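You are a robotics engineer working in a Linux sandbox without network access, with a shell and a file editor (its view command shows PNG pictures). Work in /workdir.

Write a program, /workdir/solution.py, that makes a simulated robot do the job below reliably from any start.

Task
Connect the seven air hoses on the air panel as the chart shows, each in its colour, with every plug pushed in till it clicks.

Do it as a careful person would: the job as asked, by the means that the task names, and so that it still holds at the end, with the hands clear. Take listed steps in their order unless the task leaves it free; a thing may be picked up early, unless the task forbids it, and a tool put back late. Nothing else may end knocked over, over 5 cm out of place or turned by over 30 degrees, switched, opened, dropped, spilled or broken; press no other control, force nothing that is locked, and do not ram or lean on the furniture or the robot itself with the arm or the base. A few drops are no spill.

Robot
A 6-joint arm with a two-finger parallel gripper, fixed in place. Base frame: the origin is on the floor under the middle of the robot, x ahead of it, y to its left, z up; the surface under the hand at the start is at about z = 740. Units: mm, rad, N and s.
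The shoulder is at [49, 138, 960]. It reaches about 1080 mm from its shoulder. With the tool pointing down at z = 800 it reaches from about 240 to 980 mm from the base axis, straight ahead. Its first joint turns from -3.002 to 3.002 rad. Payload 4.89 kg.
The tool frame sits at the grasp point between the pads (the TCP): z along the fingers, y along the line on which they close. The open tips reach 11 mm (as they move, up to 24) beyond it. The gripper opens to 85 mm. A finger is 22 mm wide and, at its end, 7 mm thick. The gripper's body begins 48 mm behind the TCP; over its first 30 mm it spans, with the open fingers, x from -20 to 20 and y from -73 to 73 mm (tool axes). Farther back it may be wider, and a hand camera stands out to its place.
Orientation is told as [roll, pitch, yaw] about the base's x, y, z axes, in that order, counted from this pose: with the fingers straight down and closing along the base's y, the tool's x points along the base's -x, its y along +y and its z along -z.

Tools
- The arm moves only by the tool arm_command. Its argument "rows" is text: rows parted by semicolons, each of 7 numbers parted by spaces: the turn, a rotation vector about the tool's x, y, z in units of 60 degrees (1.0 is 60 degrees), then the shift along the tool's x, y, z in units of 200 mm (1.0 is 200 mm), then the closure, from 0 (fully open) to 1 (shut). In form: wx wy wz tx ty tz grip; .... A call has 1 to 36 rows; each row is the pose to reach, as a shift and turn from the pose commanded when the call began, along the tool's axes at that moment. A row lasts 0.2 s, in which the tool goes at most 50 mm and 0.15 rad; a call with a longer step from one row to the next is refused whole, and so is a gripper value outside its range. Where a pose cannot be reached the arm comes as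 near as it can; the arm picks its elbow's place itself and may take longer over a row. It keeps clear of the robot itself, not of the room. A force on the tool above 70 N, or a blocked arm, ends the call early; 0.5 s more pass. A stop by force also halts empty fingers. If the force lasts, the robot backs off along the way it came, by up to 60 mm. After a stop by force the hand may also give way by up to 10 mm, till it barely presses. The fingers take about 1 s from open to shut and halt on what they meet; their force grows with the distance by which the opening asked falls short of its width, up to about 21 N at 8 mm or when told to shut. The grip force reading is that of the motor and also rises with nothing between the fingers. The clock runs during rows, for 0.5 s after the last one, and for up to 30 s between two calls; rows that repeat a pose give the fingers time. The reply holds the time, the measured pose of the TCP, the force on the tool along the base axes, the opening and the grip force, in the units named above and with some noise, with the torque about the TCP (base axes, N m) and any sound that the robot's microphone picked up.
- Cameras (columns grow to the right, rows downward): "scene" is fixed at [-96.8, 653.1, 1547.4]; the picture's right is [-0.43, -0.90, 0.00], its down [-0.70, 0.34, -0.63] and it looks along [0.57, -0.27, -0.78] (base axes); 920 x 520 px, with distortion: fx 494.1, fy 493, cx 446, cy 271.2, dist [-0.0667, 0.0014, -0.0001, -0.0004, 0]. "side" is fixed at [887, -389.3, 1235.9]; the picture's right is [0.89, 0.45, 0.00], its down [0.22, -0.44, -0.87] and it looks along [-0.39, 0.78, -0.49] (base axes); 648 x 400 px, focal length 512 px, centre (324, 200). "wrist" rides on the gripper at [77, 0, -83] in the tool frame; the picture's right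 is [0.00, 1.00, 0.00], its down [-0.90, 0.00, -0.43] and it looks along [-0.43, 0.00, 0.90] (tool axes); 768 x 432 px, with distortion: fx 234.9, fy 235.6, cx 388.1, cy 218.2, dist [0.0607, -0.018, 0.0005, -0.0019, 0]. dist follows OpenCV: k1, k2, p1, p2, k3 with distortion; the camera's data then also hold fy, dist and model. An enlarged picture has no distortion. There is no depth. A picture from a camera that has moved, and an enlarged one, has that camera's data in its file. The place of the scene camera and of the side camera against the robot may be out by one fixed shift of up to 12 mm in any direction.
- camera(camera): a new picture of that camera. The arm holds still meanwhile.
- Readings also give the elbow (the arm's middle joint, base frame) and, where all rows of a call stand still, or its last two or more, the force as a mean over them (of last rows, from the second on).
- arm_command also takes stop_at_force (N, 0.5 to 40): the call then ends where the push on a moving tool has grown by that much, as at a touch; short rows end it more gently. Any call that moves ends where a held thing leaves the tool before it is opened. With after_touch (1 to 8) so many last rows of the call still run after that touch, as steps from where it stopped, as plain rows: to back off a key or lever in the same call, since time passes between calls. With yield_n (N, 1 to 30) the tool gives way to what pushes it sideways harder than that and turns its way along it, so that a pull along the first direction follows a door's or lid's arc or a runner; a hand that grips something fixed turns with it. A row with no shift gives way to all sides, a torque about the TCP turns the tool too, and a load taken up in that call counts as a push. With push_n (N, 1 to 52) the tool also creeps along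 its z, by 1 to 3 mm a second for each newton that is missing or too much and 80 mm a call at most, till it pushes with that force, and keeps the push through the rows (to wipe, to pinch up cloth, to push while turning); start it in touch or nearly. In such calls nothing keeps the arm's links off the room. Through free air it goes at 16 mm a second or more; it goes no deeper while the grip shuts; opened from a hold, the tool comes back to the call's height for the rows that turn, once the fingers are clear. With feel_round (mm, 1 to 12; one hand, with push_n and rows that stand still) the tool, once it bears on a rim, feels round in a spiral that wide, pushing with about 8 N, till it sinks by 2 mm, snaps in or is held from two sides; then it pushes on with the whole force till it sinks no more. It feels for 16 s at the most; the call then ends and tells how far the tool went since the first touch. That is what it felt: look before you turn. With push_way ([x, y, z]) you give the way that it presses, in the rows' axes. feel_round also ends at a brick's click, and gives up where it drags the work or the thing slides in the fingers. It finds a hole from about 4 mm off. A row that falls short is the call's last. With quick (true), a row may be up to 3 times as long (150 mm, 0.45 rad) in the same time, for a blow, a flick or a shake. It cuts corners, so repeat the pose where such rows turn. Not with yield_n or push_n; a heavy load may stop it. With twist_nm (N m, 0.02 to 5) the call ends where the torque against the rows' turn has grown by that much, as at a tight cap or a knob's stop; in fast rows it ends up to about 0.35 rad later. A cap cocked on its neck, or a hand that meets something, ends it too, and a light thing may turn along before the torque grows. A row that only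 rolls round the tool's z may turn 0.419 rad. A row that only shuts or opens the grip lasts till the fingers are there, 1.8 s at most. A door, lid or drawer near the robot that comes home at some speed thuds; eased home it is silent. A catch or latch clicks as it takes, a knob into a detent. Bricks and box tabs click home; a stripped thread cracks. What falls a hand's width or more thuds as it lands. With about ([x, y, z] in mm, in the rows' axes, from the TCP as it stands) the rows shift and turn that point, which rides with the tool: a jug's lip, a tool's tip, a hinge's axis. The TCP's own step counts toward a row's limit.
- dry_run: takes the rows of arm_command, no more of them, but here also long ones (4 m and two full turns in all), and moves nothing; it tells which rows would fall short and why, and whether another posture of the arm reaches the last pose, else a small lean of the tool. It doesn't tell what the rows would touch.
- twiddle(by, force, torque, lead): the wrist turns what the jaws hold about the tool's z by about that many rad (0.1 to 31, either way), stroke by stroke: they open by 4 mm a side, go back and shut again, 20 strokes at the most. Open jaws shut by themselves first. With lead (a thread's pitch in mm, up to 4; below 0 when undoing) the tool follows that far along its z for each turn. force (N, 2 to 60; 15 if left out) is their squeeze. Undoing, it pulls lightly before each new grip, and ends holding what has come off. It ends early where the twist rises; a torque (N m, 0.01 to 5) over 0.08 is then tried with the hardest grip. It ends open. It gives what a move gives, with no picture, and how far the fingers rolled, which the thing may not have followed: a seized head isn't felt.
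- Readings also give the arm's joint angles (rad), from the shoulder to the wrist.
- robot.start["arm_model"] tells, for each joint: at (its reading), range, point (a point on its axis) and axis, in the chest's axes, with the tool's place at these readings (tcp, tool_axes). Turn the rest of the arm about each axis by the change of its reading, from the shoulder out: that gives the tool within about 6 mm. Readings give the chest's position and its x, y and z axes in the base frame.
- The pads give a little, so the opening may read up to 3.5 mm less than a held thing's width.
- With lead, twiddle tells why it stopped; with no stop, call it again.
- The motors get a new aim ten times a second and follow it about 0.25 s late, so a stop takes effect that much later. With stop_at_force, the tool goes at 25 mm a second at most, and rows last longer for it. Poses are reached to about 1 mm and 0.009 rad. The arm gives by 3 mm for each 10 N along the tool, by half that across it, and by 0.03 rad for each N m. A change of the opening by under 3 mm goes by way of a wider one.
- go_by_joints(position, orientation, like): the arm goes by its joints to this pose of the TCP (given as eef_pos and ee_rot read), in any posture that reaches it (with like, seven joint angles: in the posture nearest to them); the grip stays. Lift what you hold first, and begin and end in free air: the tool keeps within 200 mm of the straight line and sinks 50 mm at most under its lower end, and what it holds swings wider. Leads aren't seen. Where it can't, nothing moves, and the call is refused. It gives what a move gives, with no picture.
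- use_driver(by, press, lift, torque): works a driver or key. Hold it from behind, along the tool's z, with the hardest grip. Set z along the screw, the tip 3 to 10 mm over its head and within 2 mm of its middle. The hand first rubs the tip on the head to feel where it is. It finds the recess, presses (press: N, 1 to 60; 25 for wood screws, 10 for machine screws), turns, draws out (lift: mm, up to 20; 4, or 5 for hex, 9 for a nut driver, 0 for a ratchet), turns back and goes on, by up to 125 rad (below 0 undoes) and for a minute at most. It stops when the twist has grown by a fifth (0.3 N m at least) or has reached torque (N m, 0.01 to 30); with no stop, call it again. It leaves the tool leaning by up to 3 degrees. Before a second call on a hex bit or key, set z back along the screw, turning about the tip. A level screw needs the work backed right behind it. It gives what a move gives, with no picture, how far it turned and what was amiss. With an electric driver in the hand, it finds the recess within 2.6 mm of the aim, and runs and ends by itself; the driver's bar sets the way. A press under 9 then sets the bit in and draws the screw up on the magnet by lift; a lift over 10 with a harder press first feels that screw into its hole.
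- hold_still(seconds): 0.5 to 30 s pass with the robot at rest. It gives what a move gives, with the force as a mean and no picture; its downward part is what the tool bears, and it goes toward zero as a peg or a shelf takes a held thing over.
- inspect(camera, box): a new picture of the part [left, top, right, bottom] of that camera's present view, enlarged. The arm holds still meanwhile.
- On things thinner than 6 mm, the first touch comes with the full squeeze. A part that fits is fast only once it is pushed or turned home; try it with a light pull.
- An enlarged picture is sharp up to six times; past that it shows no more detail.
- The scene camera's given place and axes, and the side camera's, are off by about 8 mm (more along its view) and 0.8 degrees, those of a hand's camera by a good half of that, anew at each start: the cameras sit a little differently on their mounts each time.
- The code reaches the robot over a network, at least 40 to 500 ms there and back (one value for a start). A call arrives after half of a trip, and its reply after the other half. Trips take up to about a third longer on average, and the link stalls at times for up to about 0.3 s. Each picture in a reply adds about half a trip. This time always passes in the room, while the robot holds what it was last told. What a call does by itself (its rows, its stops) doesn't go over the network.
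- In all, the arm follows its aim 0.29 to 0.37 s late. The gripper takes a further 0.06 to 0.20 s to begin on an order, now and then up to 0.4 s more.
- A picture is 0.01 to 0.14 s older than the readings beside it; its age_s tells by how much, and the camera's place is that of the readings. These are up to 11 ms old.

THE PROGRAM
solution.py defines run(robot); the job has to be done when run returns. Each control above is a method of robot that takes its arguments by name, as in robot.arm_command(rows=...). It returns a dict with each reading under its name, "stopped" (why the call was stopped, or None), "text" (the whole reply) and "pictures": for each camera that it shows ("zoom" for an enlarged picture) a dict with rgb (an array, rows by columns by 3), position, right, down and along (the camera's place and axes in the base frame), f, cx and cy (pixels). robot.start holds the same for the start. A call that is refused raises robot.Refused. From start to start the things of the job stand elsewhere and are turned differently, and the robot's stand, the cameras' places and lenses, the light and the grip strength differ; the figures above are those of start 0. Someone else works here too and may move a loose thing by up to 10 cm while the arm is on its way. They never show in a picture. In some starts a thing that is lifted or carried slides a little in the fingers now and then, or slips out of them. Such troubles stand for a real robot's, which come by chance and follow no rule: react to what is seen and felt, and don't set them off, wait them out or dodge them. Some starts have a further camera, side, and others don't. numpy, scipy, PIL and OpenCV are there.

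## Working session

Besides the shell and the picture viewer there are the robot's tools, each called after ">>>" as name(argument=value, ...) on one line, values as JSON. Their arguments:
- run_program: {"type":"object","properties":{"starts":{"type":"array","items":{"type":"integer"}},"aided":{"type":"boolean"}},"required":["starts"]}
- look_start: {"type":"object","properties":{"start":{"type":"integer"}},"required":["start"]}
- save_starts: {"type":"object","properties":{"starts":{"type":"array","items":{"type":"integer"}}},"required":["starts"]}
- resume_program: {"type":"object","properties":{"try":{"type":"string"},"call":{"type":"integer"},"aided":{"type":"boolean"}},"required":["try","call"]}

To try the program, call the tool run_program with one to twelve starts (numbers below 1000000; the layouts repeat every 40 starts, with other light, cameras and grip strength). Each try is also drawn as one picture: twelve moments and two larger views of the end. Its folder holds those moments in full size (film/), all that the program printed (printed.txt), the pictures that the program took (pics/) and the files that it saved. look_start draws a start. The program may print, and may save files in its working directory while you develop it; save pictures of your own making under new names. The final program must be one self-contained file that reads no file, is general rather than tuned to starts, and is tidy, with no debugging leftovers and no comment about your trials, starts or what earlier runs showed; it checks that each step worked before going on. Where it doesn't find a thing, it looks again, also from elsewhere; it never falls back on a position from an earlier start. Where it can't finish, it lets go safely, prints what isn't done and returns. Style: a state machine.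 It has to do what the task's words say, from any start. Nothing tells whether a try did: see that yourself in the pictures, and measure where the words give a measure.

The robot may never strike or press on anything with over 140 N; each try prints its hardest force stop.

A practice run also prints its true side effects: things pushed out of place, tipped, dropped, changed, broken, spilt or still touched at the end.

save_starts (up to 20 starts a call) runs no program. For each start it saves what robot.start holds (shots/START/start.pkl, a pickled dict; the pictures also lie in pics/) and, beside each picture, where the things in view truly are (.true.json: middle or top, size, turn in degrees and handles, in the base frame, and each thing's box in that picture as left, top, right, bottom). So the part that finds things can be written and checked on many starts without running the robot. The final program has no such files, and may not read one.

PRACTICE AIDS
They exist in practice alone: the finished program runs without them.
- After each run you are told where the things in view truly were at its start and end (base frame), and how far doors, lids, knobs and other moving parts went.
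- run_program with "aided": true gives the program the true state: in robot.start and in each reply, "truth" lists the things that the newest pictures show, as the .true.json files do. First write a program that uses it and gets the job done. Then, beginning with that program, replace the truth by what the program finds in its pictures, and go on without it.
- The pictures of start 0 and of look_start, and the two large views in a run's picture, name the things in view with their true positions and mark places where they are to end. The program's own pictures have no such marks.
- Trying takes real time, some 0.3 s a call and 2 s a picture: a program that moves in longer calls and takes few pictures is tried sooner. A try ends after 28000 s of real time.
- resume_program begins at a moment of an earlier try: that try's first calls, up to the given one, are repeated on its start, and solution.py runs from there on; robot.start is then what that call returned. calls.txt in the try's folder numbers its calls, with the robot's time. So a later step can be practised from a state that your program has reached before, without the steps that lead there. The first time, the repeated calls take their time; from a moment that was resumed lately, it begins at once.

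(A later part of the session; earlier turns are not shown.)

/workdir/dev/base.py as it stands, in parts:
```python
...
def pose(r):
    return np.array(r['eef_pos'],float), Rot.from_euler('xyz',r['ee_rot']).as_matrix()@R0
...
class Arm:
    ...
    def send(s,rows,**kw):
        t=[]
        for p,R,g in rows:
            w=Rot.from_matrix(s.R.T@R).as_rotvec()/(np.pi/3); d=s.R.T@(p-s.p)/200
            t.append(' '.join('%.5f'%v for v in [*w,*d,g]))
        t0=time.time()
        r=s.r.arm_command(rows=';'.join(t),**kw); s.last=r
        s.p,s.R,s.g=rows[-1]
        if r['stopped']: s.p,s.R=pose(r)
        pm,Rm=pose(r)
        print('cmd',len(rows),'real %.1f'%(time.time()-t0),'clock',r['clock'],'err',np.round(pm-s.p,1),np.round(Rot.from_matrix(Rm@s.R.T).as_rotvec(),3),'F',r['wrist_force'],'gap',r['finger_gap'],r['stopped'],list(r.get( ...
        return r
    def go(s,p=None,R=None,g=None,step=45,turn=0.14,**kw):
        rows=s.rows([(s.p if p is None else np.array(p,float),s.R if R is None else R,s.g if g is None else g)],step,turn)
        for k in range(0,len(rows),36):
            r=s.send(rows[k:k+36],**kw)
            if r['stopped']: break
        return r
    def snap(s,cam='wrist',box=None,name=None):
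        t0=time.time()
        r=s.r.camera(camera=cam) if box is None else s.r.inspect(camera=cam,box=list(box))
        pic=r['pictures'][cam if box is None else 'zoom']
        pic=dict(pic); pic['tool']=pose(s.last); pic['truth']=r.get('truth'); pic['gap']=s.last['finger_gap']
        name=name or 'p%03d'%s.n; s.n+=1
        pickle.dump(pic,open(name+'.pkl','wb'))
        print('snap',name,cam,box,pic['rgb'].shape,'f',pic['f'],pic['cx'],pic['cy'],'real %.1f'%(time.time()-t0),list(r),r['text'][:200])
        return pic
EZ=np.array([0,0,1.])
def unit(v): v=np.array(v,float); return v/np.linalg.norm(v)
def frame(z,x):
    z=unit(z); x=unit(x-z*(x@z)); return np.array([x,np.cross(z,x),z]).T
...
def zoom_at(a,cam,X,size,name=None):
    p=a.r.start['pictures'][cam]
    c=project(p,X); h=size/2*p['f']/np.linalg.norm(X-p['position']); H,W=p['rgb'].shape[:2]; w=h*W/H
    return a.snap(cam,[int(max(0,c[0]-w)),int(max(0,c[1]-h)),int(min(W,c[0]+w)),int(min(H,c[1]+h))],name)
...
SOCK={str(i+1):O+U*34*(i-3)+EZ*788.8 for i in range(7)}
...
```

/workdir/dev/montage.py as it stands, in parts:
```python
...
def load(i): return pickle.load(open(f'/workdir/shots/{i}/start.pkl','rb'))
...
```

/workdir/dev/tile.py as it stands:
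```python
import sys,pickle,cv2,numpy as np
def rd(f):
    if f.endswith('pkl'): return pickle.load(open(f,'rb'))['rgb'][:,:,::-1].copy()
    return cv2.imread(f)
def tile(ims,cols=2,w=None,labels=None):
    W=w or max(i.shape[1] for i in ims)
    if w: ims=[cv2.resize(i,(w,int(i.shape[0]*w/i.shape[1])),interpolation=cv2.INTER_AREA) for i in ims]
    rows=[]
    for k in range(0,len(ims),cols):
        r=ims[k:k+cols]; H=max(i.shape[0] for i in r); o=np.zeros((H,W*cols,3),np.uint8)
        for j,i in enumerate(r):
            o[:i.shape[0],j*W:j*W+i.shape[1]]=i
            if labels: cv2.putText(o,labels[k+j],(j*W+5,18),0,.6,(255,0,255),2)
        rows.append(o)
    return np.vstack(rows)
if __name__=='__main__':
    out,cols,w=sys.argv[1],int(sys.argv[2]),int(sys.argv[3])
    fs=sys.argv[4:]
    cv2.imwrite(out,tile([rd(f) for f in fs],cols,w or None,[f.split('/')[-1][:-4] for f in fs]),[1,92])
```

```bash
cd /workdir; cat > dev/lib.py <<'E'
import pickle,cv2,numpy as np,sys,json,glob
sys.path.insert(0,'/workdir/dev')
from scipy.optimize import least_squares
from scipy.spatial.transform import Rotation as Rot
from tile import tile
np.set_printoptions(suppress=True,precision=2,linewidth=160)
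def L(f): return pickle.load(open(f,'rb'))
def cam(p,e=None):
    Rc=np.array([p['right'],p['down'],p['along']]).T; pos=np.array(p['position'])
    if e is not None: pos=pos+Rc@e[:3]; Rc=Rc@Rot.from_rotvec(e[3:6]/100).as_matrix()
    return pos,Rc
def proj(p,X,e=None):
    pos,Rc=cam(p,e); d=(X-pos)@Rc; x=d[...,0]/d[...,2];y=d[...,1]/d[...,2]
    k=p.get('dist',[0]*5); r=x*x+y*y; g=1+k[0]*r+k[1]*r*r
    return np.stack([p['f']*(x*g+2*k[2]*x*y+k[3]*(r+2*x*x))+p['cx'],p.get('fy',p['f'])*(y*g+k[2]*(r+2*y*y)+2*k[3]*x*y)+p['cy']],-1)
def plane(p,o,ax,ay,xs,ys,e=None):
    gx,gy=np.meshgrid(xs,ys); uv=proj(p,o+gx[...,None]*ax+gy[...,None]*ay,e).astype(np.float32)
    return cv2.remap(np.ascontiguousarray(p['rgb'][:,:,::-1]),uv[...,0],uv[...,1],cv2.INTER_LINEAR)
def grid(im,xs,ys,step=20):
    for v in range(-1000,1000,step):
        if min(xs)<=v<=max(xs):
            i=int(np.argmin(abs(xs-v))); ov=im.copy(); cv2.line(ov,(i,0),(i,len(ys)),(0,255,0),1); im=cv2.addWeighted(ov,.35,im,.65,0); cv2.putText(im,str(v),(i-8,12),0,.35,(0,0,255),1)
        if min(ys)<=v<=max(ys):
            i=int(np.argmin(abs(ys-v))); ov=im.copy(); cv2.line(ov,(0,i),(len(xs),i),(0,255,0),1); im=cv2.addWeighted(ov,.35,im,.65,0); cv2.putText(im,str(v),(0,i+4),0,.35,(0,0,255),1)
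    return im
E
cat > dev/t.py <<'E'
from lib import *
ims=[]
for i,ax in ((0,0),(2,1),(4,1)):
    p=L(f'runs/006_start0/p{i:03d}.pkl'); P,R=p['tool']
    xs=np.arange(-130,130,.45);ys=np.arange(-240,40,.45)
    im=plane(p,P,R[:,ax],R[:,2],xs,ys); im=(255*(im/255.)**.5).astype(np.uint8)
    ims.append(grid(im,xs,ys))
for i,ax in ((1,0),(3,1),(5,1)):
    p=L(f'runs/006_start0/p{i:03d}.pkl'); P,R=p['tool']
    xs=np.arange(-65,65,.225);ys=np.arange(-90,40,.225)
    im=plane(p,P,R[:,ax],R[:,2],xs,ys); im=(255*(im/255.)**.5).astype(np.uint8)
    ims.append(grid(im,xs,ys,10))
cv2.imwrite('view/a.jpg',tile(ims,3))
E
python3 dev/t.py; cd runs/006_start0;  python3 ../../dev/tile.py ../../view/b.jpg 2 0 p006.pkl p008.pkl p010.pkl p011.pkl p012.pkl p013.pkl p014.pkl p015.pkl
```

```text
(no output)
```

View /workdir/view/a.jpg

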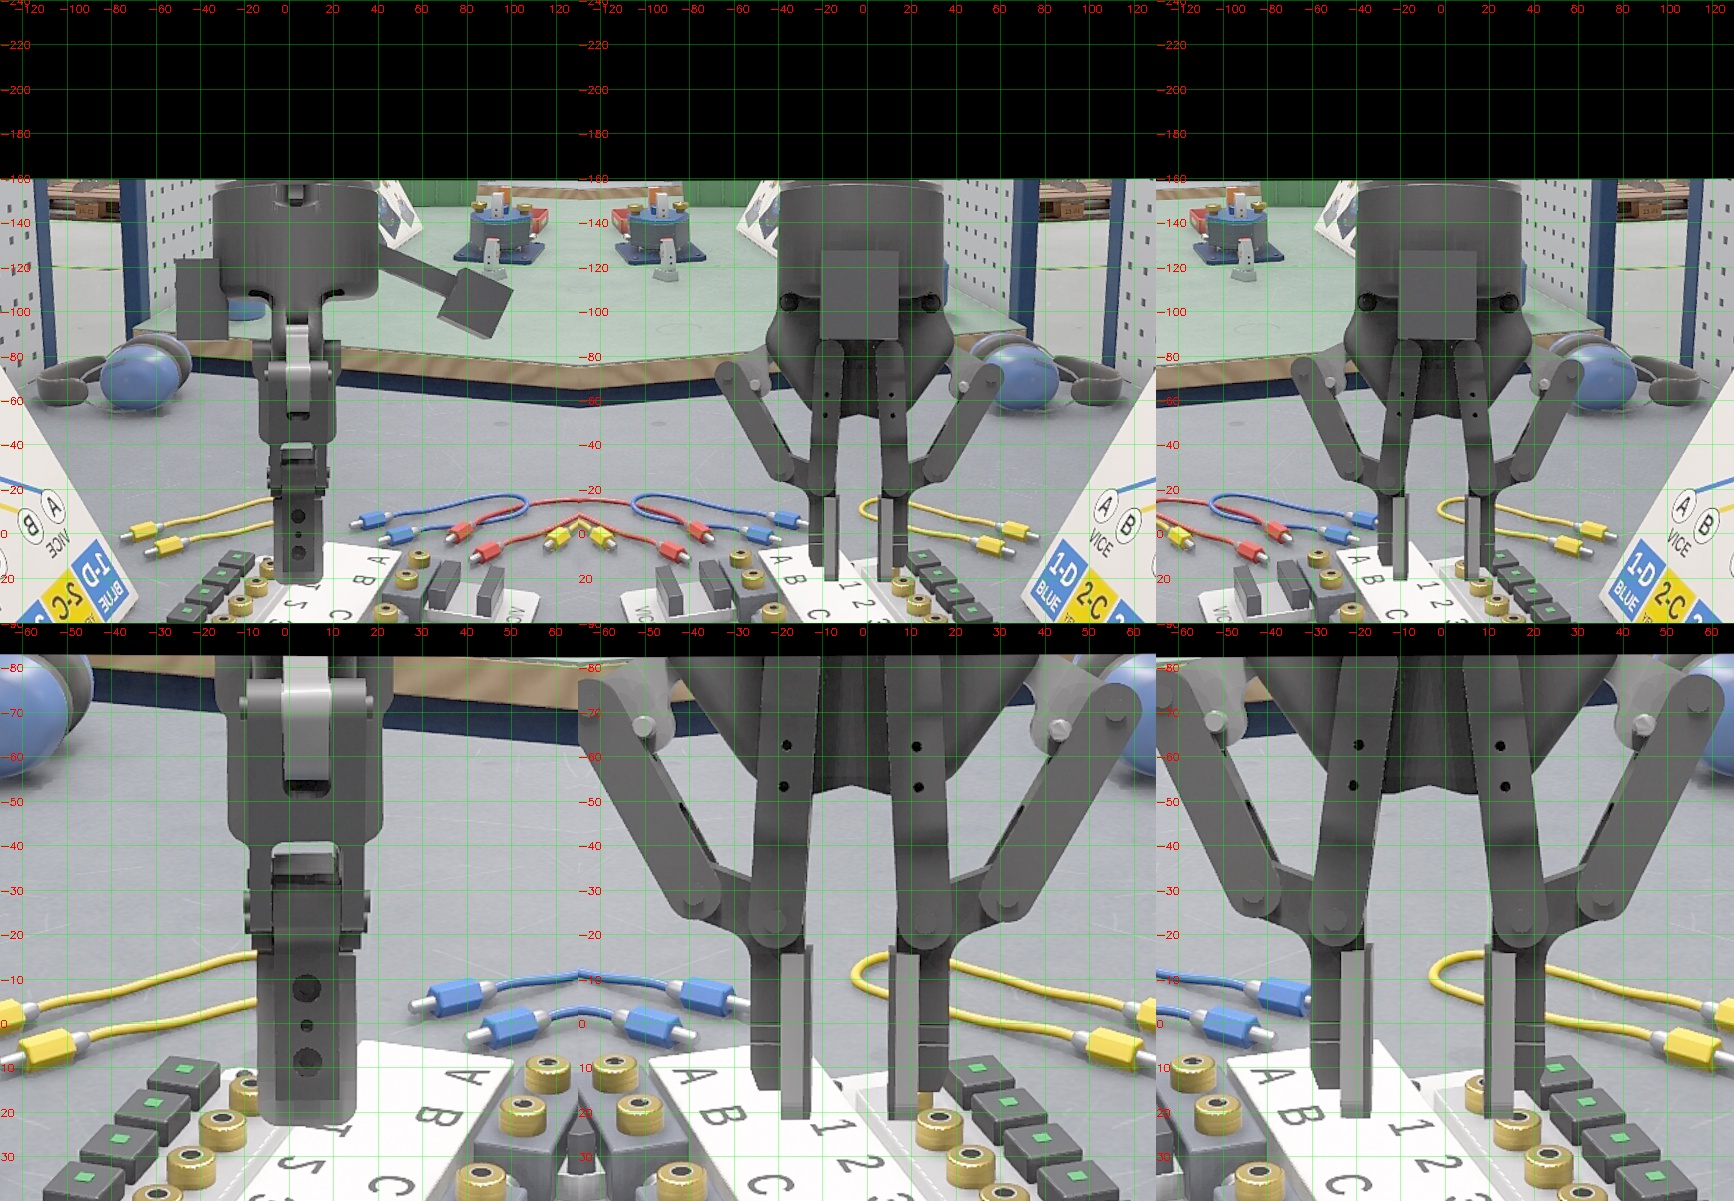

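View /workdir/view/b.jpg

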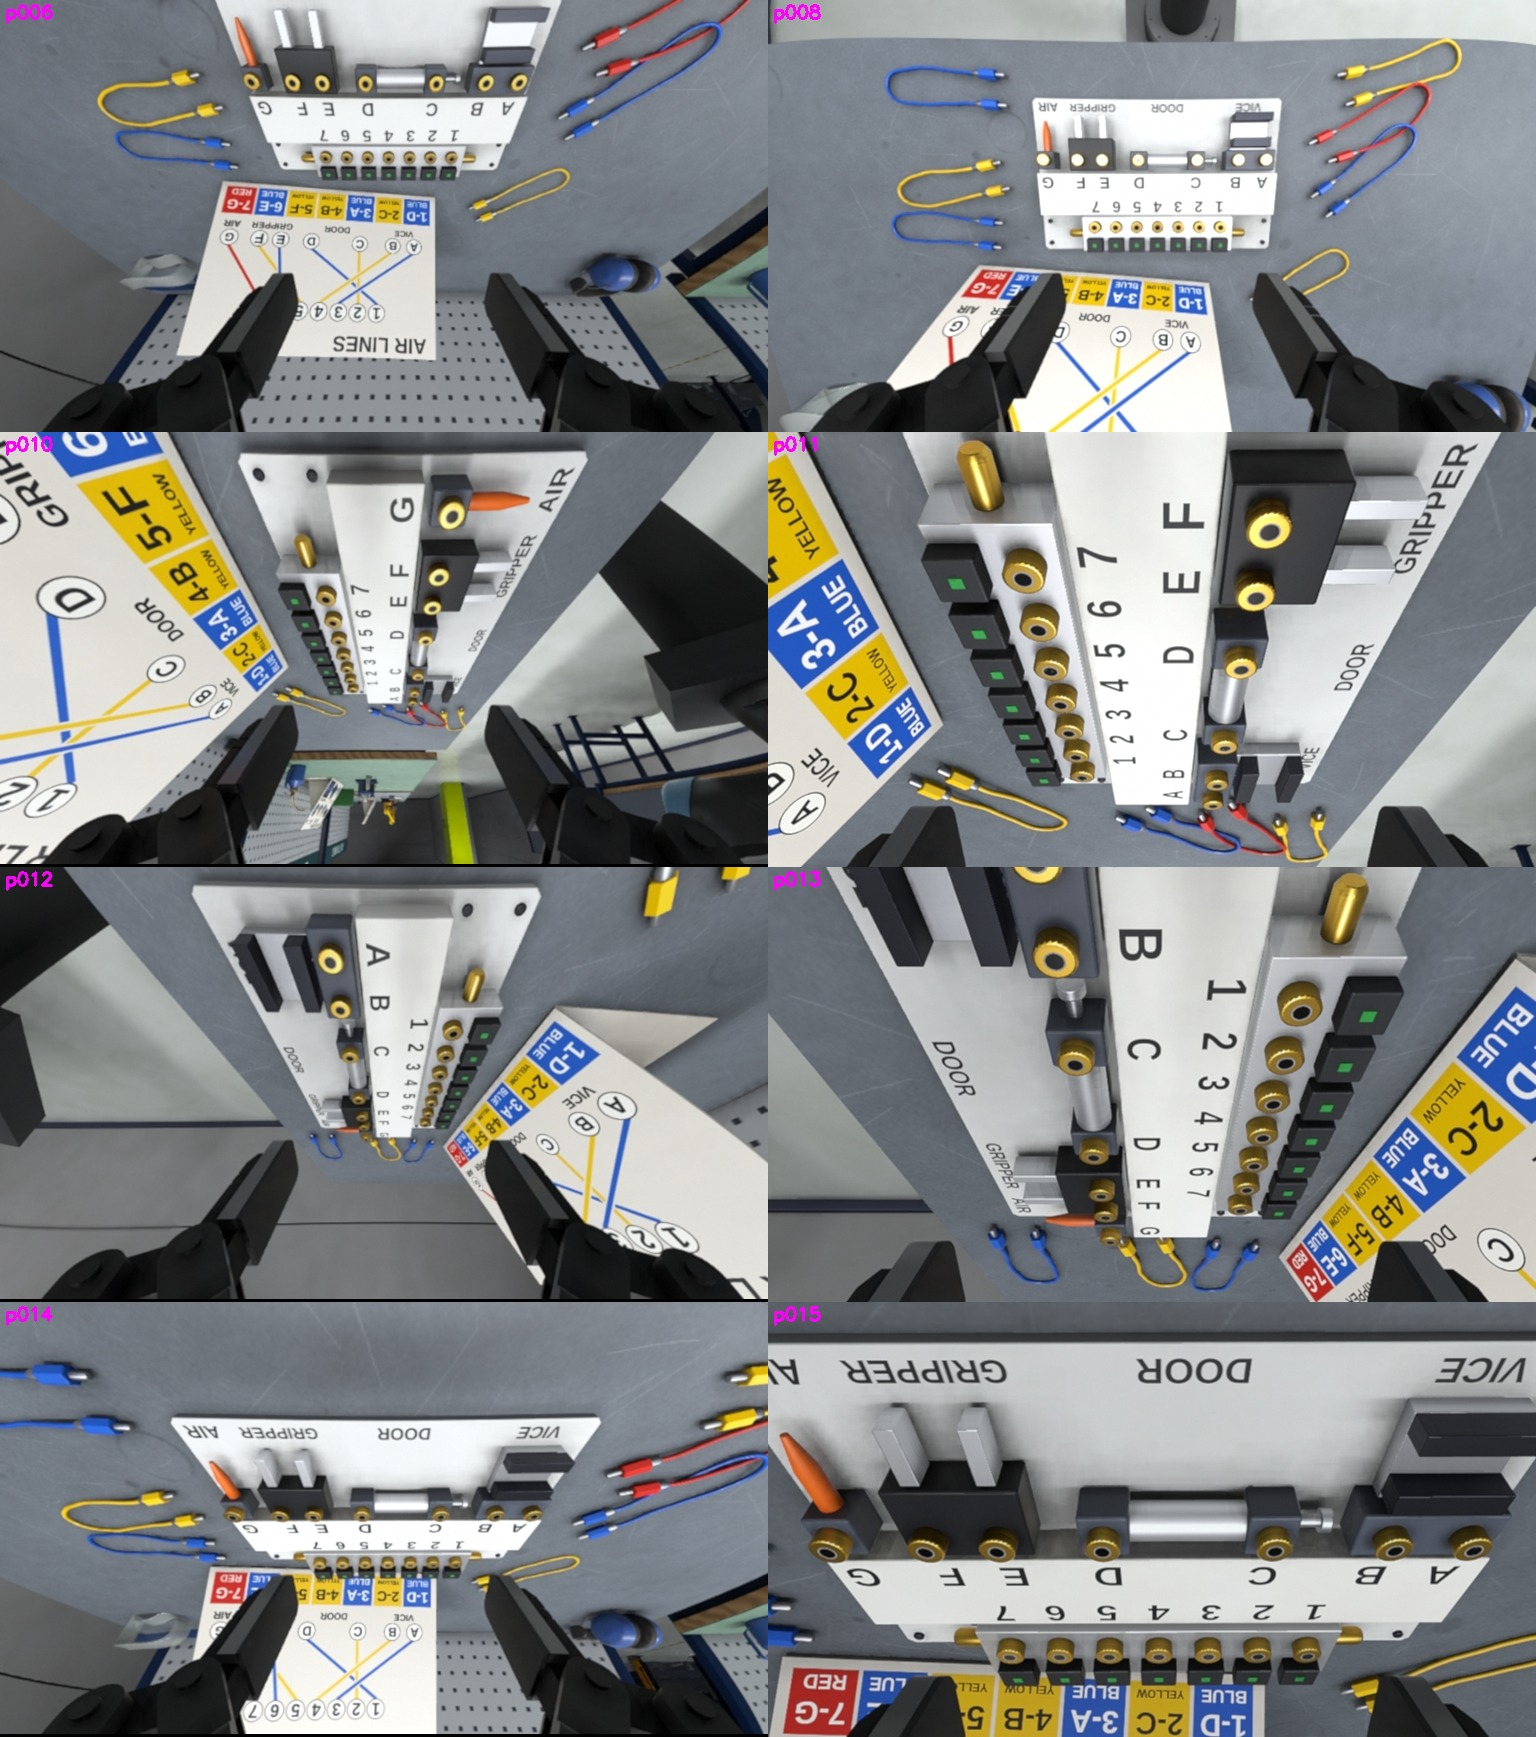

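```bash
cd /workdir; cat > dev/t.py <<'E'
from lib import *
from base import U,V,O,EZ
X,e=L('dev/X0.pkl')
P=[L(f'runs/004_start0/p{i:03d}.pkl') for i in range(1,12)]+[L(f'runs/006_start0/p{i:03d}.pkl') for i in range(6,16)]
# hand picked correspondences
A=lambda i:L(f'runs/006_start0/p{i:03d}.pkl')
def tri(*obs):
    r=least_squares(lambda x:np.concatenate([proj(A(i),x,e)-np.array(q) for i,q in obs]),[500,380,780.])
    x=r.x-O; return np.array([x@U,x@V,x[2],np.abs(r.fun).max()])
print('chart bl',tri((6,(436,197)),(8,(1203-768,284)),(12,(557,1008-867))))
print('chart br',tri((6,(222,181)),(8,(981-768,265)),(12,(445,1141-867))))
print('chart A',tri((6,(413,246)),(8,(1191-768,343)),(12,(617,1107-867))))
print('chart D',tri((6,(311,241)),(10,(71,597-432))))
print('chart 1',tri((6,(375,313)),(10,(52,797-432)),(14,(375,1708-1302))))
print('green1',tri((11,(1043-768,777-432)),(13,(1368-768,1016-867)),(15,(1299-768,1679-1302))))
print('green7',tri((11,(956-768,583-432)),(13,(1279-768,1213-867)),(15,(1018-768,1679-1302))))
print('plate fl',tri((8,(1273-768,100)),(12,(194,886-867)),(14,(598,1418-1302))))
print('plate fr',tri((8,(1035-768,97)),(10,(585,455-432)),(14,(175,1417-1302))))
print('bolt',tri((8,(1264-768,242)),(12,(520,908-867)),(15,(1397-768,1634-1302))))
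print('bar fl',tri((8,(1277-768,175)),(12,(357,917-867)),(15,(1489-768,1557-1302))))
print('vice jaw',tri((13,(926-768,964-867)),(11,(1290-768,757-432))))
print('manif',tri((11,(918-768,524-432)),(15,(993-768,1680-1302))))
xs=np.arange(-230,230,.4);ys=np.arange(90,-260,-.4)
ims=[grid(plane(P[0],O+EZ*z,U,V,xs,ys,e),xs,ys) for z in (748,)]
ims=[]
for z in (748,776):
  im=plane(P[14],O+EZ*z,U,V,xs,ys,e); ims.append(grid(im,xs,ys))
cv2.imwrite('view/a.jpg',tile(ims[1:],1))
# plane sweep at chosen points
for nm,u,v in [('DOOR',-20,-195),('bar4',0,-38),('barD',30,-78),('green',0,28),('manif',17,-5),('gripblock',105,-140),('vicejaw',-147,-135),('vicejaw2',-147,-175),('cyl',30,-118),('viceblock',-147,-106),('nozzle',176,-160),('gfing',90,-170)]:
    best=[]
    for z in np.arange(738,800,.5):
        ps=[cv2.cvtColor(plane(p,O+EZ*z+U*u+V*v,U,V,np.arange(-14,14,.7),np.arange(-14,14,.7),e),6).astype(float) for p in P]
        ps=[(q-q.mean())/(q.std()+3) for q in ps if q.min()>0]
        best.append((np.mean(ps,0).std(),z,len(ps)))
    print(nm,max(best))
E
python3 dev/t.py
```

```text
chart bl [-93.54 120.96 741.07   3.6 ]
chart br [331.54  85.74 729.19   1.53]
chart A [-49.73 166.43 838.88   1.21]
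chart D [147.94 148.89 836.43   0.36]
chart 1 [ 23.08 221.14 942.61   1.23]
green1 [-101.57   29.73  791.1     1.29]
green7 [101.67  29.09 791.34   0.75]
plate fl [-197.   -200.38  743.37    4.83]
plate fr [ 195.34 -202.08  744.49    1.96]
bolt [-188.2    35.02  750.92    1.86]
bar fl [-191.97  -83.87  772.3     1.37]
vice jaw [-111.99 -166.39  769.28    2.44]
manif [125.65  39.13 783.15   4.  ]
DOOR (np.float64(0.8924093333331841), np.float64(750.0), 16)
bar4 (np.float64(0.894550247786029), np.float64(774.5), 20)
barD (np.float64(0.9137366774489669), np.float64(774.5), 19)
green (np.float64(0.8331879696996416), np.float64(778.5), 16)
manif (np.float64(0.7631867588986856), np.float64(778.0), 16)
gripblock (np.float64(0.8001816219959383), np.float64(766.0), 16)
vicejaw (np.float64(0.8416619488188349), np.float64(765.5), 15)
vicejaw2 (np.float64(0.82564852203039), np.float64(769.5), 12)
cyl (np.float64(0.6715625688865712), np.float64(757.0), 19)
viceblock (np.float64(0.5888182727233141), np.float64(784.5), 16)
nozzle (np.float64(0.6787020014572406), np.float64(762.0), 12)
gfing (np.float64(0.6450902324908018), np.float64(769.5), 15)
```

View /workdir/view/a.jpg

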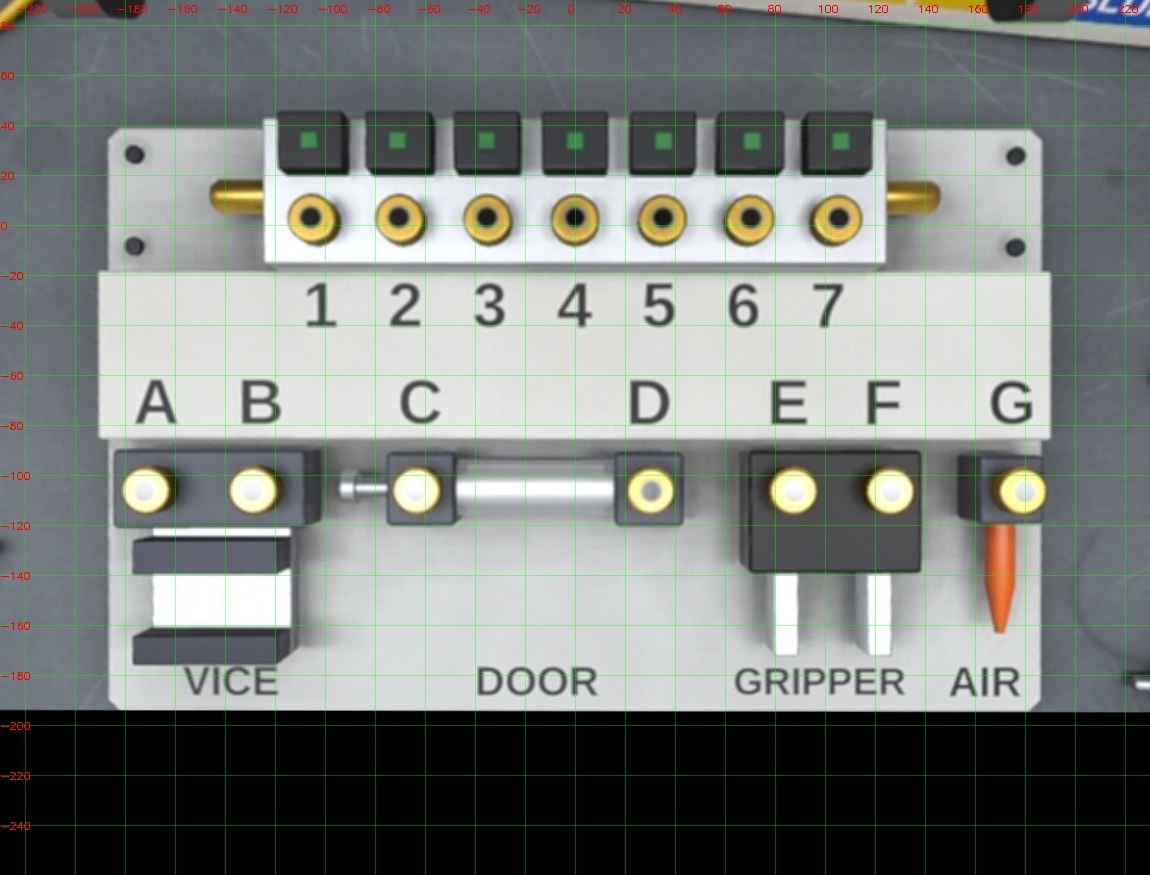

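```bash
cd /workdir; python3 - <<'E'
s=open('dev/base.py').read()
s=s.replace("r['stopped'],list(r.get('pictures',{})))","(r['stopped'] or '')[:30],[l for l in r['text'].split('\\n') if l.split(':')[0] not in ('clock','eef_pos','ee_rot','wrist_force','torque','finger_gap','finger_force','joint angles','elbow','chest position','chest axes') and not l.startswith(('joints allow','stopped'))])")
s=s.replace("        print('snap',name,cam,box,pic['rgb'].shape,'f',pic['f'],pic['cx'],pic['cy'],'real %.1f'%(time.time()-t0),list(r),r['text'][:200])\n","")
open('dev/base.py','w').write(s)
E
cat dev/base.py > solution.py; cat >> solution.py <<'E'
def run(robot):
    a=Arm(robot)
    n=unit([22,-4,0]); c=np.array([515,648,747.])-n*2.5
    t=np.radians(45)
    R=frame(-EZ*np.cos(t)+n*np.sin(t),EZ)
    g=1-34/85
    tcp=c-n*13+EZ*20
    r=a.go(tcp+EZ*150,R,g)
    r=a.go(tcp+EZ*20); r=a.go(tcp,step=5)
    r=a.go(g=1); r=a.go(g=1)
    p,Rm=pose(r); ch=Rm.T@(c-p); nh=Rm.T@n
    print('in hand',ch,nh)
    a.snap(box=(324,225,452,297));a.snap(box=(290,200,490,400))
    def put(c,lean):
        lean=unit(lean); y=np.cross(lean,EZ)
        A=np.array([nh,unit(np.cross(nh,[0,1,0])),np.cross(nh,unit(np.cross(nh,[0,1,0])))]).T
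        B=np.array([-EZ,-lean,np.cross(-EZ,-lean)]).T
        R=B@A.T
        assert R[:,2]@lean<0
        return c-R@ch,R
    a.go(a.p+EZ*150)
    a.go(*put(np.array([430,580,1080.]),U))
    T=O+U*45-V*178
    a.go(*put(O-U*200-V*200+EZ*1080,U-V),step=30)
    a.go(*put(T+V*20-U*10+EZ*1080,-V),step=30); a.go();a.go()
    zoom_at(a,'side',T+EZ*880,450)
    S=SOCK['C']
    a.go(*put(T+V*10-U*20+EZ*1010,-V),step=15)
    zoom_at(a,'side',T+EZ*880,450)
    a.go(*put(T-U*120+EZ*930,-V),step=15)
    zoom_at(a,'side',T+EZ*830,350)
    a.go(*put(S+EZ*50,-V),step=15)
    zoom_at(a,'side',T+EZ*830,350);zoom_at(a,'scene',T+EZ*830,350)
    a.snap(box=(290,160,490,400))
    for off in (U*4,U*2.5,U*1.5,V*4,V*2.5,V*1.5,-V*2.5,-V*1.5,U*0):
        p,R=put(S+off+EZ*32,-V)
        r=a.go(p,R,step=5); r=a.go()
        pm,Rm=pose(r); a.go(a.p+(S+off+EZ*32)-(pm+Rm@ch)); r=a.go()
        pm,Rm=pose(r); d=pm+Rm@ch-S; print('off',off@U,off@V,'start',np.round([d@U,d@V,d[2]],2))
        r=a.go(a.p-EZ*16,step=2,stop_at_force=4)
        pm,Rm=pose(r); d=pm+Rm@ch-S; print('   end',np.round([d@U,d@V,d[2]],2))
        a.snap(box=(324,215,452,287))
        if not off.any(): break
        a.go(a.p+EZ*(32-d[2]),step=5)
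    for k in range(12):
        r=a.go(a.p-EZ*1.5); pm,Rm=pose(r); d=pm+Rm@ch-S; print('   push',np.round([d@U,d@V,d[2]],2))
        if r['wrist_force'][2]>30: break
    a.snap(box=(324,215,452,287))
    for k in range(14):
        r=a.go(a.p+EZ*1.5); pm,Rm=pose(r); d=pm+Rm@ch-S; print('   pull',np.round([d@U,d@V,d[2]],2))
        if r['wrist_force'][2]<-5: break
    a.go(g=1-28/85); a.go(a.p-a.R[:,2]*60+EZ*20,step=15); a.go(a.p+EZ*150)
    a.snap(); zoom_at(a,'side',T+EZ*800,300);zoom_at(a,'scene',T+EZ*800,300)
E
```

```text
(no output)
```

>>> run_program(starts=[0])

```text
start 0: the program ran to its end; ended at 117 s after 109 calls; force stops 0; side effects: none; picture: runs/007_start0/film.png
truly, at the start (base frame, mm): blue air hose middle [221.0, 602.0, 745.0]; blue hose plug middle [314.0, 576.0, 747.0], turned -99.0 degrees; blue hose plug middle [319.0, 619.0, 747.0], turned 160.0 degrees; yellow air hose middle [780.0, 110.0, 744.0]; yellow hose plug middle [689.0, 144.0, 747.0], turned 125.0 degrees; yellow hose plug middle [713.0, 182.0, 747.0], turned 129.0 degrees; blue air hose middle [657.0, 7.0, 744.0]; blue hose plug middle [576.0, 63.0, 747.0], turned 137.0 degrees; blue hose plug middle [608.0, 93.0, 747.0], turned 134.0 degrees; yellow air hose middle [96.0, 529.0, 744.0]; yellow hose plug middle [173.0, 463.0, 747.0], turned 165.0 degrees; yellow hose plug middle [188.0, 504.0, 747.0], turned 140.0 degrees; yellow air hose middle [425.0, 688.0, 744.0]; yellow hose plug middle [515.0, 648.0, 747.0], turned 177.0 degrees; yellow hose plug middle [524.0, 691.0, 747.0], turned 162.0 degrees; blue air hose middle [841.0, 145.0, 744.0]
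truly, at the end (base frame, mm): blue air hose middle [221.0, 602.0, 745.0]; blue hose plug middle [314.0, 576.0, 747.0], turned -99.0 degrees; blue hose plug middle [319.0, 619.0, 747.0], turned 160.0 degrees; yellow air hose middle [780.0, 110.0, 744.0]; yellow hose plug middle [689.0, 144.0, 747.0], turned 125.0 degrees; yellow hose plug middle [713.0, 182.0, 747.0], turned 129.0 degrees; blue air hose middle [657.0, 7.0, 744.0]; blue hose plug middle [576.0, 63.0, 747.0], turned 137.0 degrees; blue hose plug middle [608.0, 93.0, 747.0], turned 134.0 degrees; yellow air hose middle [96.0, 529.0, 744.0]; yellow hose plug middle [173.0, 463.0, 747.0], turned 165.0 degrees; yellow hose plug middle [188.0, 504.0, 747.0], turned 140.0 degrees; yellow air hose middle [512.0, 406.0, 809.0]; yellow hose plug middle [438.0, 384.0, 797.0], turned -134.0 degrees; yellow hose plug middle [519.0, 297.0, 763.0], turned -55.0 degrees; blue air hose middle [841.0, 145.0, 744.0]
, 2.1] gap 16.1  []
   push [ 0.05  0.05 24.81]
cmd 1 real 1.2 clock 96.5 err [0.3 0.5 1. ] [ 0.004 -0.004  0.002] F [0.8, -0.2, 3.4] gap 16.1  []
   push [-2.000e-02  2.900e-01  2.405e+01]
cmd 1 real 1.2 clock 97.4 err [0.3 0.5 1.1] [ 0.004 -0.004  0.002] F [0.7, 0.4, 3.5] gap 16.1  []
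   push [-2.000e-02  2.900e-01  2.265e+01]
cmd 1 real 1.4 clock 98.4 err [0.3 0.2 1.4] [ 0.004 -0.004  0.002] F [-0.6, 0.8, 4.2] gap 16.1  []
   push [ 0.19  0.08 21.45]
cmd 1 real 2.1 clock 99.4 err [0.1 0.3 2.1] [ 0.005 -0.005  0.002] F [0.1, -0.3, 6.7] gap 16.1  []
   push [-2.000e-02  2.000e-02  2.067e+01]
cmd 1 real 1.0 clock 100.3 err [0.2 0.3 2.8] [ 0.008 -0.008  0.002] F [-0.2, 1.5, 8.6] gap 16.1  []
   push [ 0.05  0.14 19.95]
cmd 1 real 1.2 clock 101.3 err [0.  0.1 3.6] [ 0.009 -0.009  0.002] F [-0.7, 0.5, 11.3] gap 16.1  []
   push [ 0.05 -0.12 19.29]
cmd 1 real 1.3 clock 102.3 err [0.3 0.5 3. ] [ 0.009 -0.009  0.002] F [0.6, 1.5, 10.8] gap 16.1  []
   push [-0.02  0.38 17.19]
cmd 1 real 1.3 clock 103.2 err [-0.1  0.3  2.9] [ 0.008 -0.008  0.002] F [0.0, 0.3, 10.0] gap 16.1  ['heard: snap']
   push [-0.16 -0.07 15.55]
cmd 1 real 1.3 clock 104.2 err [-0.1  0.3  3.9] [ 0.01  -0.01   0.002] F [-0.1, 2.1, 12.1] gap 16.1  []
   push [-0.16 -0.03 15.11]
cmd 1 real 2.3 clock 105.2 err [0.6 0.4 5.2] [ 0.012 -0.013  0.003] F [-0.2, 1.6, 14.6] gap 16.1  []
   push [ 0.25  0.58 14.99]
cmd 1 real 1.1 clock 106.4 err [0.7 0.5 3.7] [ 0.01  -0.01   0.004] F [-0.1, 1.7, 14.1] gap 16.1  []
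   pull [ 0.22  0.67 14.91]
cmd 1 real 1.2 clock 107.4 err [0.8 0.6 2.3] [ 0.006 -0.006  0.002] F [-0.3, 1.3, 9.2] gap 16.1  []
   pull [ 0.27  0.75 14.91]
cmd 1 real 1.1 clock 108.4 err [0.9 0.6 0.8] [ 0.007 -0.005  0.003] F [1.3, 3.3, 7.1] gap 16.1  []
   pull [ 0.29  0.82 14.91]
cmd 1 real 1.3 clock 109.3 err [ 1.1  0.5 -0.5] [0.006 0.001 0.005] F [-1.0, 4.9, 0.4] gap 16.1  []
   pull [ 0.43  0.83 15.01]
cmd 1 real 1.2 clock 110.3 err [ 1.1  0.6 -2. ] [0.003 0.001 0.003] F [1.6, 3.9, -1.8] gap 16.1  []
   pull [ 0.43  0.87 14.96]
cmd 1 real 2.0 clock 111.3 err [ 1.1  0.7 -3.4] [-0.     0.004  0.003] F [2.0, 3.5, -5.1] gap 16.1  []
   pull [ 0.35  0.88 14.96]
cmd 1 real 1.6 clock 113.1 err [ 1.1  0.7 -3.4] [-0.     0.004  0.003] F [0.3, -0.2, 0.8] gap 28.2  ['mean force: [-0.07, -0.01, -0.18]']
cmd 6 real 1.4 clock 115.0 err [ 0.1  0.4 -0.9] [0.001 0.003 0.003] F [-0.1, -0.5, 0.7] gap 28.2  []
cmd 4 real 1.2 clock 116.6 err [-1.4 -0.9  0.1] [0.001 0.003 0.003] F [0.3, 0.1, -0.2] gap 28.2  []
```

```bash
cd /workdir/runs/007_start0; cut -c1-130 printed.txt | head -42; grep -E -B1 "off|end" printed.txt | cut -c1-130 | grep -v '^--' | tail -n 28; ls *.pkl | wc -l; python3 ../../dev/tile.py ../../view/a.jpg 3 600 p00[0-8].pkl p011.pkl p01[6-9].pkl p020.pkl
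```

```text
cmd 22 real 2.8 clock 5.2 err [-1.4  0.7 -0.2] [-0.003  0.002 -0.003] F [0.8, -0.5, 0.0] gap 34.3  []
cmd 3 real 1.7 clock 6.9 err [-0.1  0.3 -1.4] [0.    0.001 0.003] F [-0.4, 0.2, -1.0] gap 34.3  []
cmd 4 real 0.9 clock 8.4 err [0.4 0.1 0.5] [-0.001  0.002  0.002] F [0.3, 0.3, -0.1] gap 34.3  []
cmd 1 real 1.1 clock 10.0 err [0.3 0.2 0.5] [-0.001  0.002  0.002] F [-0.3, 0.9, -0.1] gap 16.1  ['mean force: [-0.09, -0.09, -0.1
cmd 1 real 1.0 clock 11.0 err [0.3 0.2 0.5] [-0.001  0.002  0.002] F [-0.4, 0.6, -0.1] gap 16.1  ['mean force: [0.02, 0.09, -0.36]
in hand [-5.48592019  0.28065457 23.4809353 ] [0.70809098 0.00184861 0.70611879]
cmd 4 real 2.1 clock 13.0 err [-1.7  2.   1.9] [-0.001  0.002  0.004] F [-0.4, -0.8, 0.9] gap 16.1  []
cmd 12 real 4.5 clock 16.2 err [-1.  -0.   1.2] [ 0.001 -0.001 -0.001] F [0.8, 0.2, -0.1] gap 16.1  []
cmd 9 real 4.9 clock 18.8 err [1.  0.4 0.5] [ 0.     0.005 -0.001] F [0.3, 0.7, 0.0] gap 16.1  []
cmd 8 real 3.5 clock 21.1 err [-1.1  0.5  0.9] [-0.002  0.     0.001] F [-0.1, 0.3, 0.0] gap 16.1  []
cmd 1 real 1.6 clock 22.1 err [-1.   1.   0.9] [-0.003 -0.002  0.002] F [0.2, 0.5, 0.8] gap 16.1  ['mean force: [-0.09, 0.33, -0.1
cmd 1 real 2.1 clock 23.1 err [-1.  1.  1.] [-0.003 -0.002  0.002] F [0.5, -1.2, 0.3] gap 16.1  ['mean force: [-0.12, 0.31, -0.51]
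cmd 5 real 2.7 clock 25.1 err [0.5 0.5 1.4] [-0.003 -0.002  0.002] F [0.1, -1.4, -1.3] gap 16.1  []
cmd 9 real 3.9 clock 27.9 err [-0.4 -1.   0.2] [-0.003 -0.002  0.002] F [0.2, -0.2, -0.2] gap 16.1  []
cmd 9 real 4.3 clock 30.6 err [-1.1 -0.5 -0.3] [-0.003 -0.002  0.002] F [0.6, 0.0, -0.2] gap 16.1  []
cmd 4 real 2.0 clock 33.1 err [-0.7 -0.5  0.5] [-0.003 -0.002  0.002] F [0.1, 0.5, 0.2] gap 16.1  []
cmd 1 real 1.8 clock 34.2 err [-0.8 -0.5  0.5] [-0.003 -0.002  0.002] F [-0.8, 0.9, -0.4] gap 16.1  ['mean force: [0.0, -0.13, -0.
cmd 1 real 1.2 clock 35.2 err [-0.2 -0.2  0.1] [-0.003 -0.002  0.002] F [0.3, 0.9, -0.2] gap 16.1  []
cmd 1 real 0.8 clock 36.1 err [-0.2 -0.2 -0. ] [-0.003 -0.002  0.002] F [0.8, 0.5, 0.1] gap 16.1  ['mean force: [0.54, 0.29, -0.17
off 3.9999999999999996 9.90755656186853e-17 start [ 4.26  0.59 31.49]
cmd 8 real 2.1 clock 37.7 err [0. 0. 0.] [0. 0. 0.] F [-0.4, 0.1, 1.4] gap 16.1 stopped in row 5: the force on []
   end [ 4.55  0.46 27.91]
cmd 1 real 1.0 clock 38.9 err [ 0.3 -0.2 -0.1] [-0.001  0.001  0.   ] F [-0.8, -0.8, -0.3] gap 16.1  []
cmd 1 real 2.0 clock 39.9 err [ 0.3 -0.4 -0.3] [-0.003 -0.001  0.002] F [1.2, -0.5, 0.2] gap 16.1  []
cmd 1 real 0.9 clock 40.9 err [ 0.3 -0.3 -0.3] [-0.003 -0.001  0.002] F [-0.3, 0.0, -1.7] gap 16.1  ['mean force: [-0.14, -0.23, -
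cmd 1 real 1.2 clock 41.8 err [0.1 0.5 0.4] [-0.003 -0.001  0.002] F [0.2, -0.2, 0.5] gap 16.1  []
cmd 1 real 0.9 clock 42.8 err [0.1 0.5 0.4] [-0.003 -0.001  0.002] F [-0.6, 0.7, -0.5] gap 16.1  ['mean force: [-0.01, -0.07, -0.2
off 2.5 6.192222851167831e-17 start [ 1.79  0.51 32.67]
cmd 8 real 2.0 clock 44.5 err [0. 0. 0.] [0. 0. 0.] F [0.4, -0.7, 1.0] gap 16.1 stopped in row 5: the force on []
   end [ 1.79  0.25 27.91]
cmd 1 real 1.3 clock 45.6 err [ 0.2  0.1 -0.2] [ 0.003  0.009 -0.001] F [0.9, -0.2, 0.0] gap 16.1  []
cmd 1 real 0.9 clock 46.6 err [ 0.6  0.1 -0.3] [0.001 0.006 0.001] F [-0.5, 0.3, 0.6] gap 16.1  []
cmd 1 real 0.7 clock 47.6 err [ 0.6  0.1 -0.3] [0.001 0.006 0.001] F [-0.2, -0.2, -0.7] gap 16.1  ['mean force: [-0.01, -0.18, -0.
cmd 1 real 1.2 clock 48.6 err [-0.5 -0.4  0.3] [0.001 0.006 0.001] F [-0.4, 0.2, 0.2] gap 16.1  []
cmd 1 real 0.8 clock 49.5 err [-0.3 -0.3  0.1] [0.001 0.006 0.001] F [-0.2, 0.4, -0.1] gap 16.1  ['mean force: [0.22, 0.34, 0.02]'
off 1.4999999999999998 -7.386896535550867e-17 start [ 1.12 -0.93 32.43]
cmd 8 real 3.0 clock 51.2 err [0. 0. 0.] [0. 0. 0.] F [0.0, -0.1, 1.7] gap 16.1 stopped in row 5: the force on []
   end [ 1.41 -1.07 27.83]
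cmd 1 real 1.2 clock 52.5 err [-0.8  0.6 -0.2] [0. 0. 0.] F [0.0, 0.5, 0.1] gap 16.1  []
cmd 2 real 1.5 clock 53.7 err [-0.2  0.2 -0.2] [ 0.004 -0.001 -0.003] F [-0.3, -0.1, -0.4] gap 16.1  []
cmd 1 real 0.8 clock 54.6 err [-0.2  0.1 -0.2] [ 0.004 -0.001 -0.003] F [0.0, 0.3, 0.0] gap 16.1  ['mean force: [0.12, -0.05, -0.2
cmd 1 real 2.0 clock 55.6 err [-0.3  0.2 -0.3] [ 0.004 -0.001 -0.003] F [-0.5, -0.7, 0.4] gap 16.1  []
cmd 1 real 0.8 clock 49.5 err [-0.3 -0.3  0.1] [0.001 0.006 0.001] F [-0.2, 0.4, -0.1] gap 16.1  ['mean force: [0.22, 0.34, 0.02]'
off 1.4999999999999998 -7.386896535550867e-17 start [ 1.12 -0.93 32.43]
cmd 8 real 3.0 clock 51.2 err [0. 0. 0.] [0. 0. 0.] F [0.0, -0.1, 1.7] gap 16.1 stopped in row 5: the force on []
   end [ 1.41 -1.07 27.83]
cmd 1 real 0.9 clock 56.6 err [-0.3  0.2 -0.3] [ 0.004 -0.001 -0.003] F [-0.1, -1.0, -0.3] gap 16.1  ['mean force: [0.0, -0.06, -0
off 9.90755656186853e-17 3.9999999999999996 start [-0.14  3.97 31.87]
cmd 8 real 2.0 clock 58.2 err [0. 0. 0.] [0. 0. 0.] F [-0.8, 0.4, 0.9] gap 16.1 stopped in row 5: the force on []
   end [-0.8   4.59 27.85]
cmd 1 real 0.8 clock 63.3 err [ 0.5 -0.9  0.2] [-0.002  0.    -0.004] F [0.4, -0.3, -0.1] gap 16.1  ['mean force: [0.25, -0.06, -0
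off 2.2745348365894824e-17 2.5 start [-0.09  2.78 32.17]
cmd 8 real 3.1 clock 65.4 err [0. 0. 0.] [0. 0. 0.] F [-0.1, -0.1, -2.8] gap 16.1 stopped in row 7: the force on []
   end [ 0.12  2.55 22.75]
cmd 1 real 0.9 clock 70.8 err [0.1 0.9 1. ] [-0.002  0.     0.005] F [0.0, -0.5, 0.0] gap 16.1  ['mean force: [-0.06, -0.11, -0.06
off 7.633021725279048e-17 1.5 start [-0.91  2.14 31.97]
cmd 8 real 3.9 clock 72.8 err [0. 0. 0.] [0. 0. 0.] F [-0.7, -1.3, -2.8] gap 16.1 stopped in row 7: the force on []
   end [ 0.08  1.56 22.85]
cmd 1 real 1.1 clock 78.0 err [-1.3 -0.1  0.7] [-0.002  0.     0.005] F [0.4, -0.4, -1.4] gap 16.1  ['mean force: [-0.26, -0.12, -
off -2.2745348365894824e-17 -2.5 start [-0.5  -3.09 31.67]
cmd 8 real 2.4 clock 79.7 err [0. 0. 0.] [0. 0. 0.] F [0.3, 0.0, 0.6] gap 16.1 stopped in row 5: the force on []
   end [-1.54 -2.46 27.99]
cmd 1 real 0.9 clock 84.8 err [ 0.8 -0.3  0.5] [0.002 0.006 0.003] F [0.5, -0.4, -0.2] gap 16.1  ['mean force: [-0.14, -0.02, -0.3
off -7.633021725279048e-17 -1.5 start [ 0.09 -0.92 32.75]
cmd 8 real 2.3 clock 86.5 err [0. 0. 0.] [0. 0. 0.] F [1.2, -0.1, 2.1] gap 16.1 stopped in row 5: the force on []
   end [ 0.23 -1.17 28.09]
cmd 1 real 0.9 clock 91.6 err [-0.4 -0.5 -0.4] [-0.007  0.003 -0.005] F [0.4, -0.6, -0.3] gap 16.1  ['mean force: [-0.08, 0.19, -0
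off 0.0 0.0 start [ 0.16 -0.33 32.16]
cmd 8 real 2.1 clock 93.2 err [0. 0. 0.] [0. 0. 0.] F [0.1, -0.3, 0.4] gap 16.1 stopped in row 5: the force on []
   end [ 0.16 -0.35 27.42]
21
```

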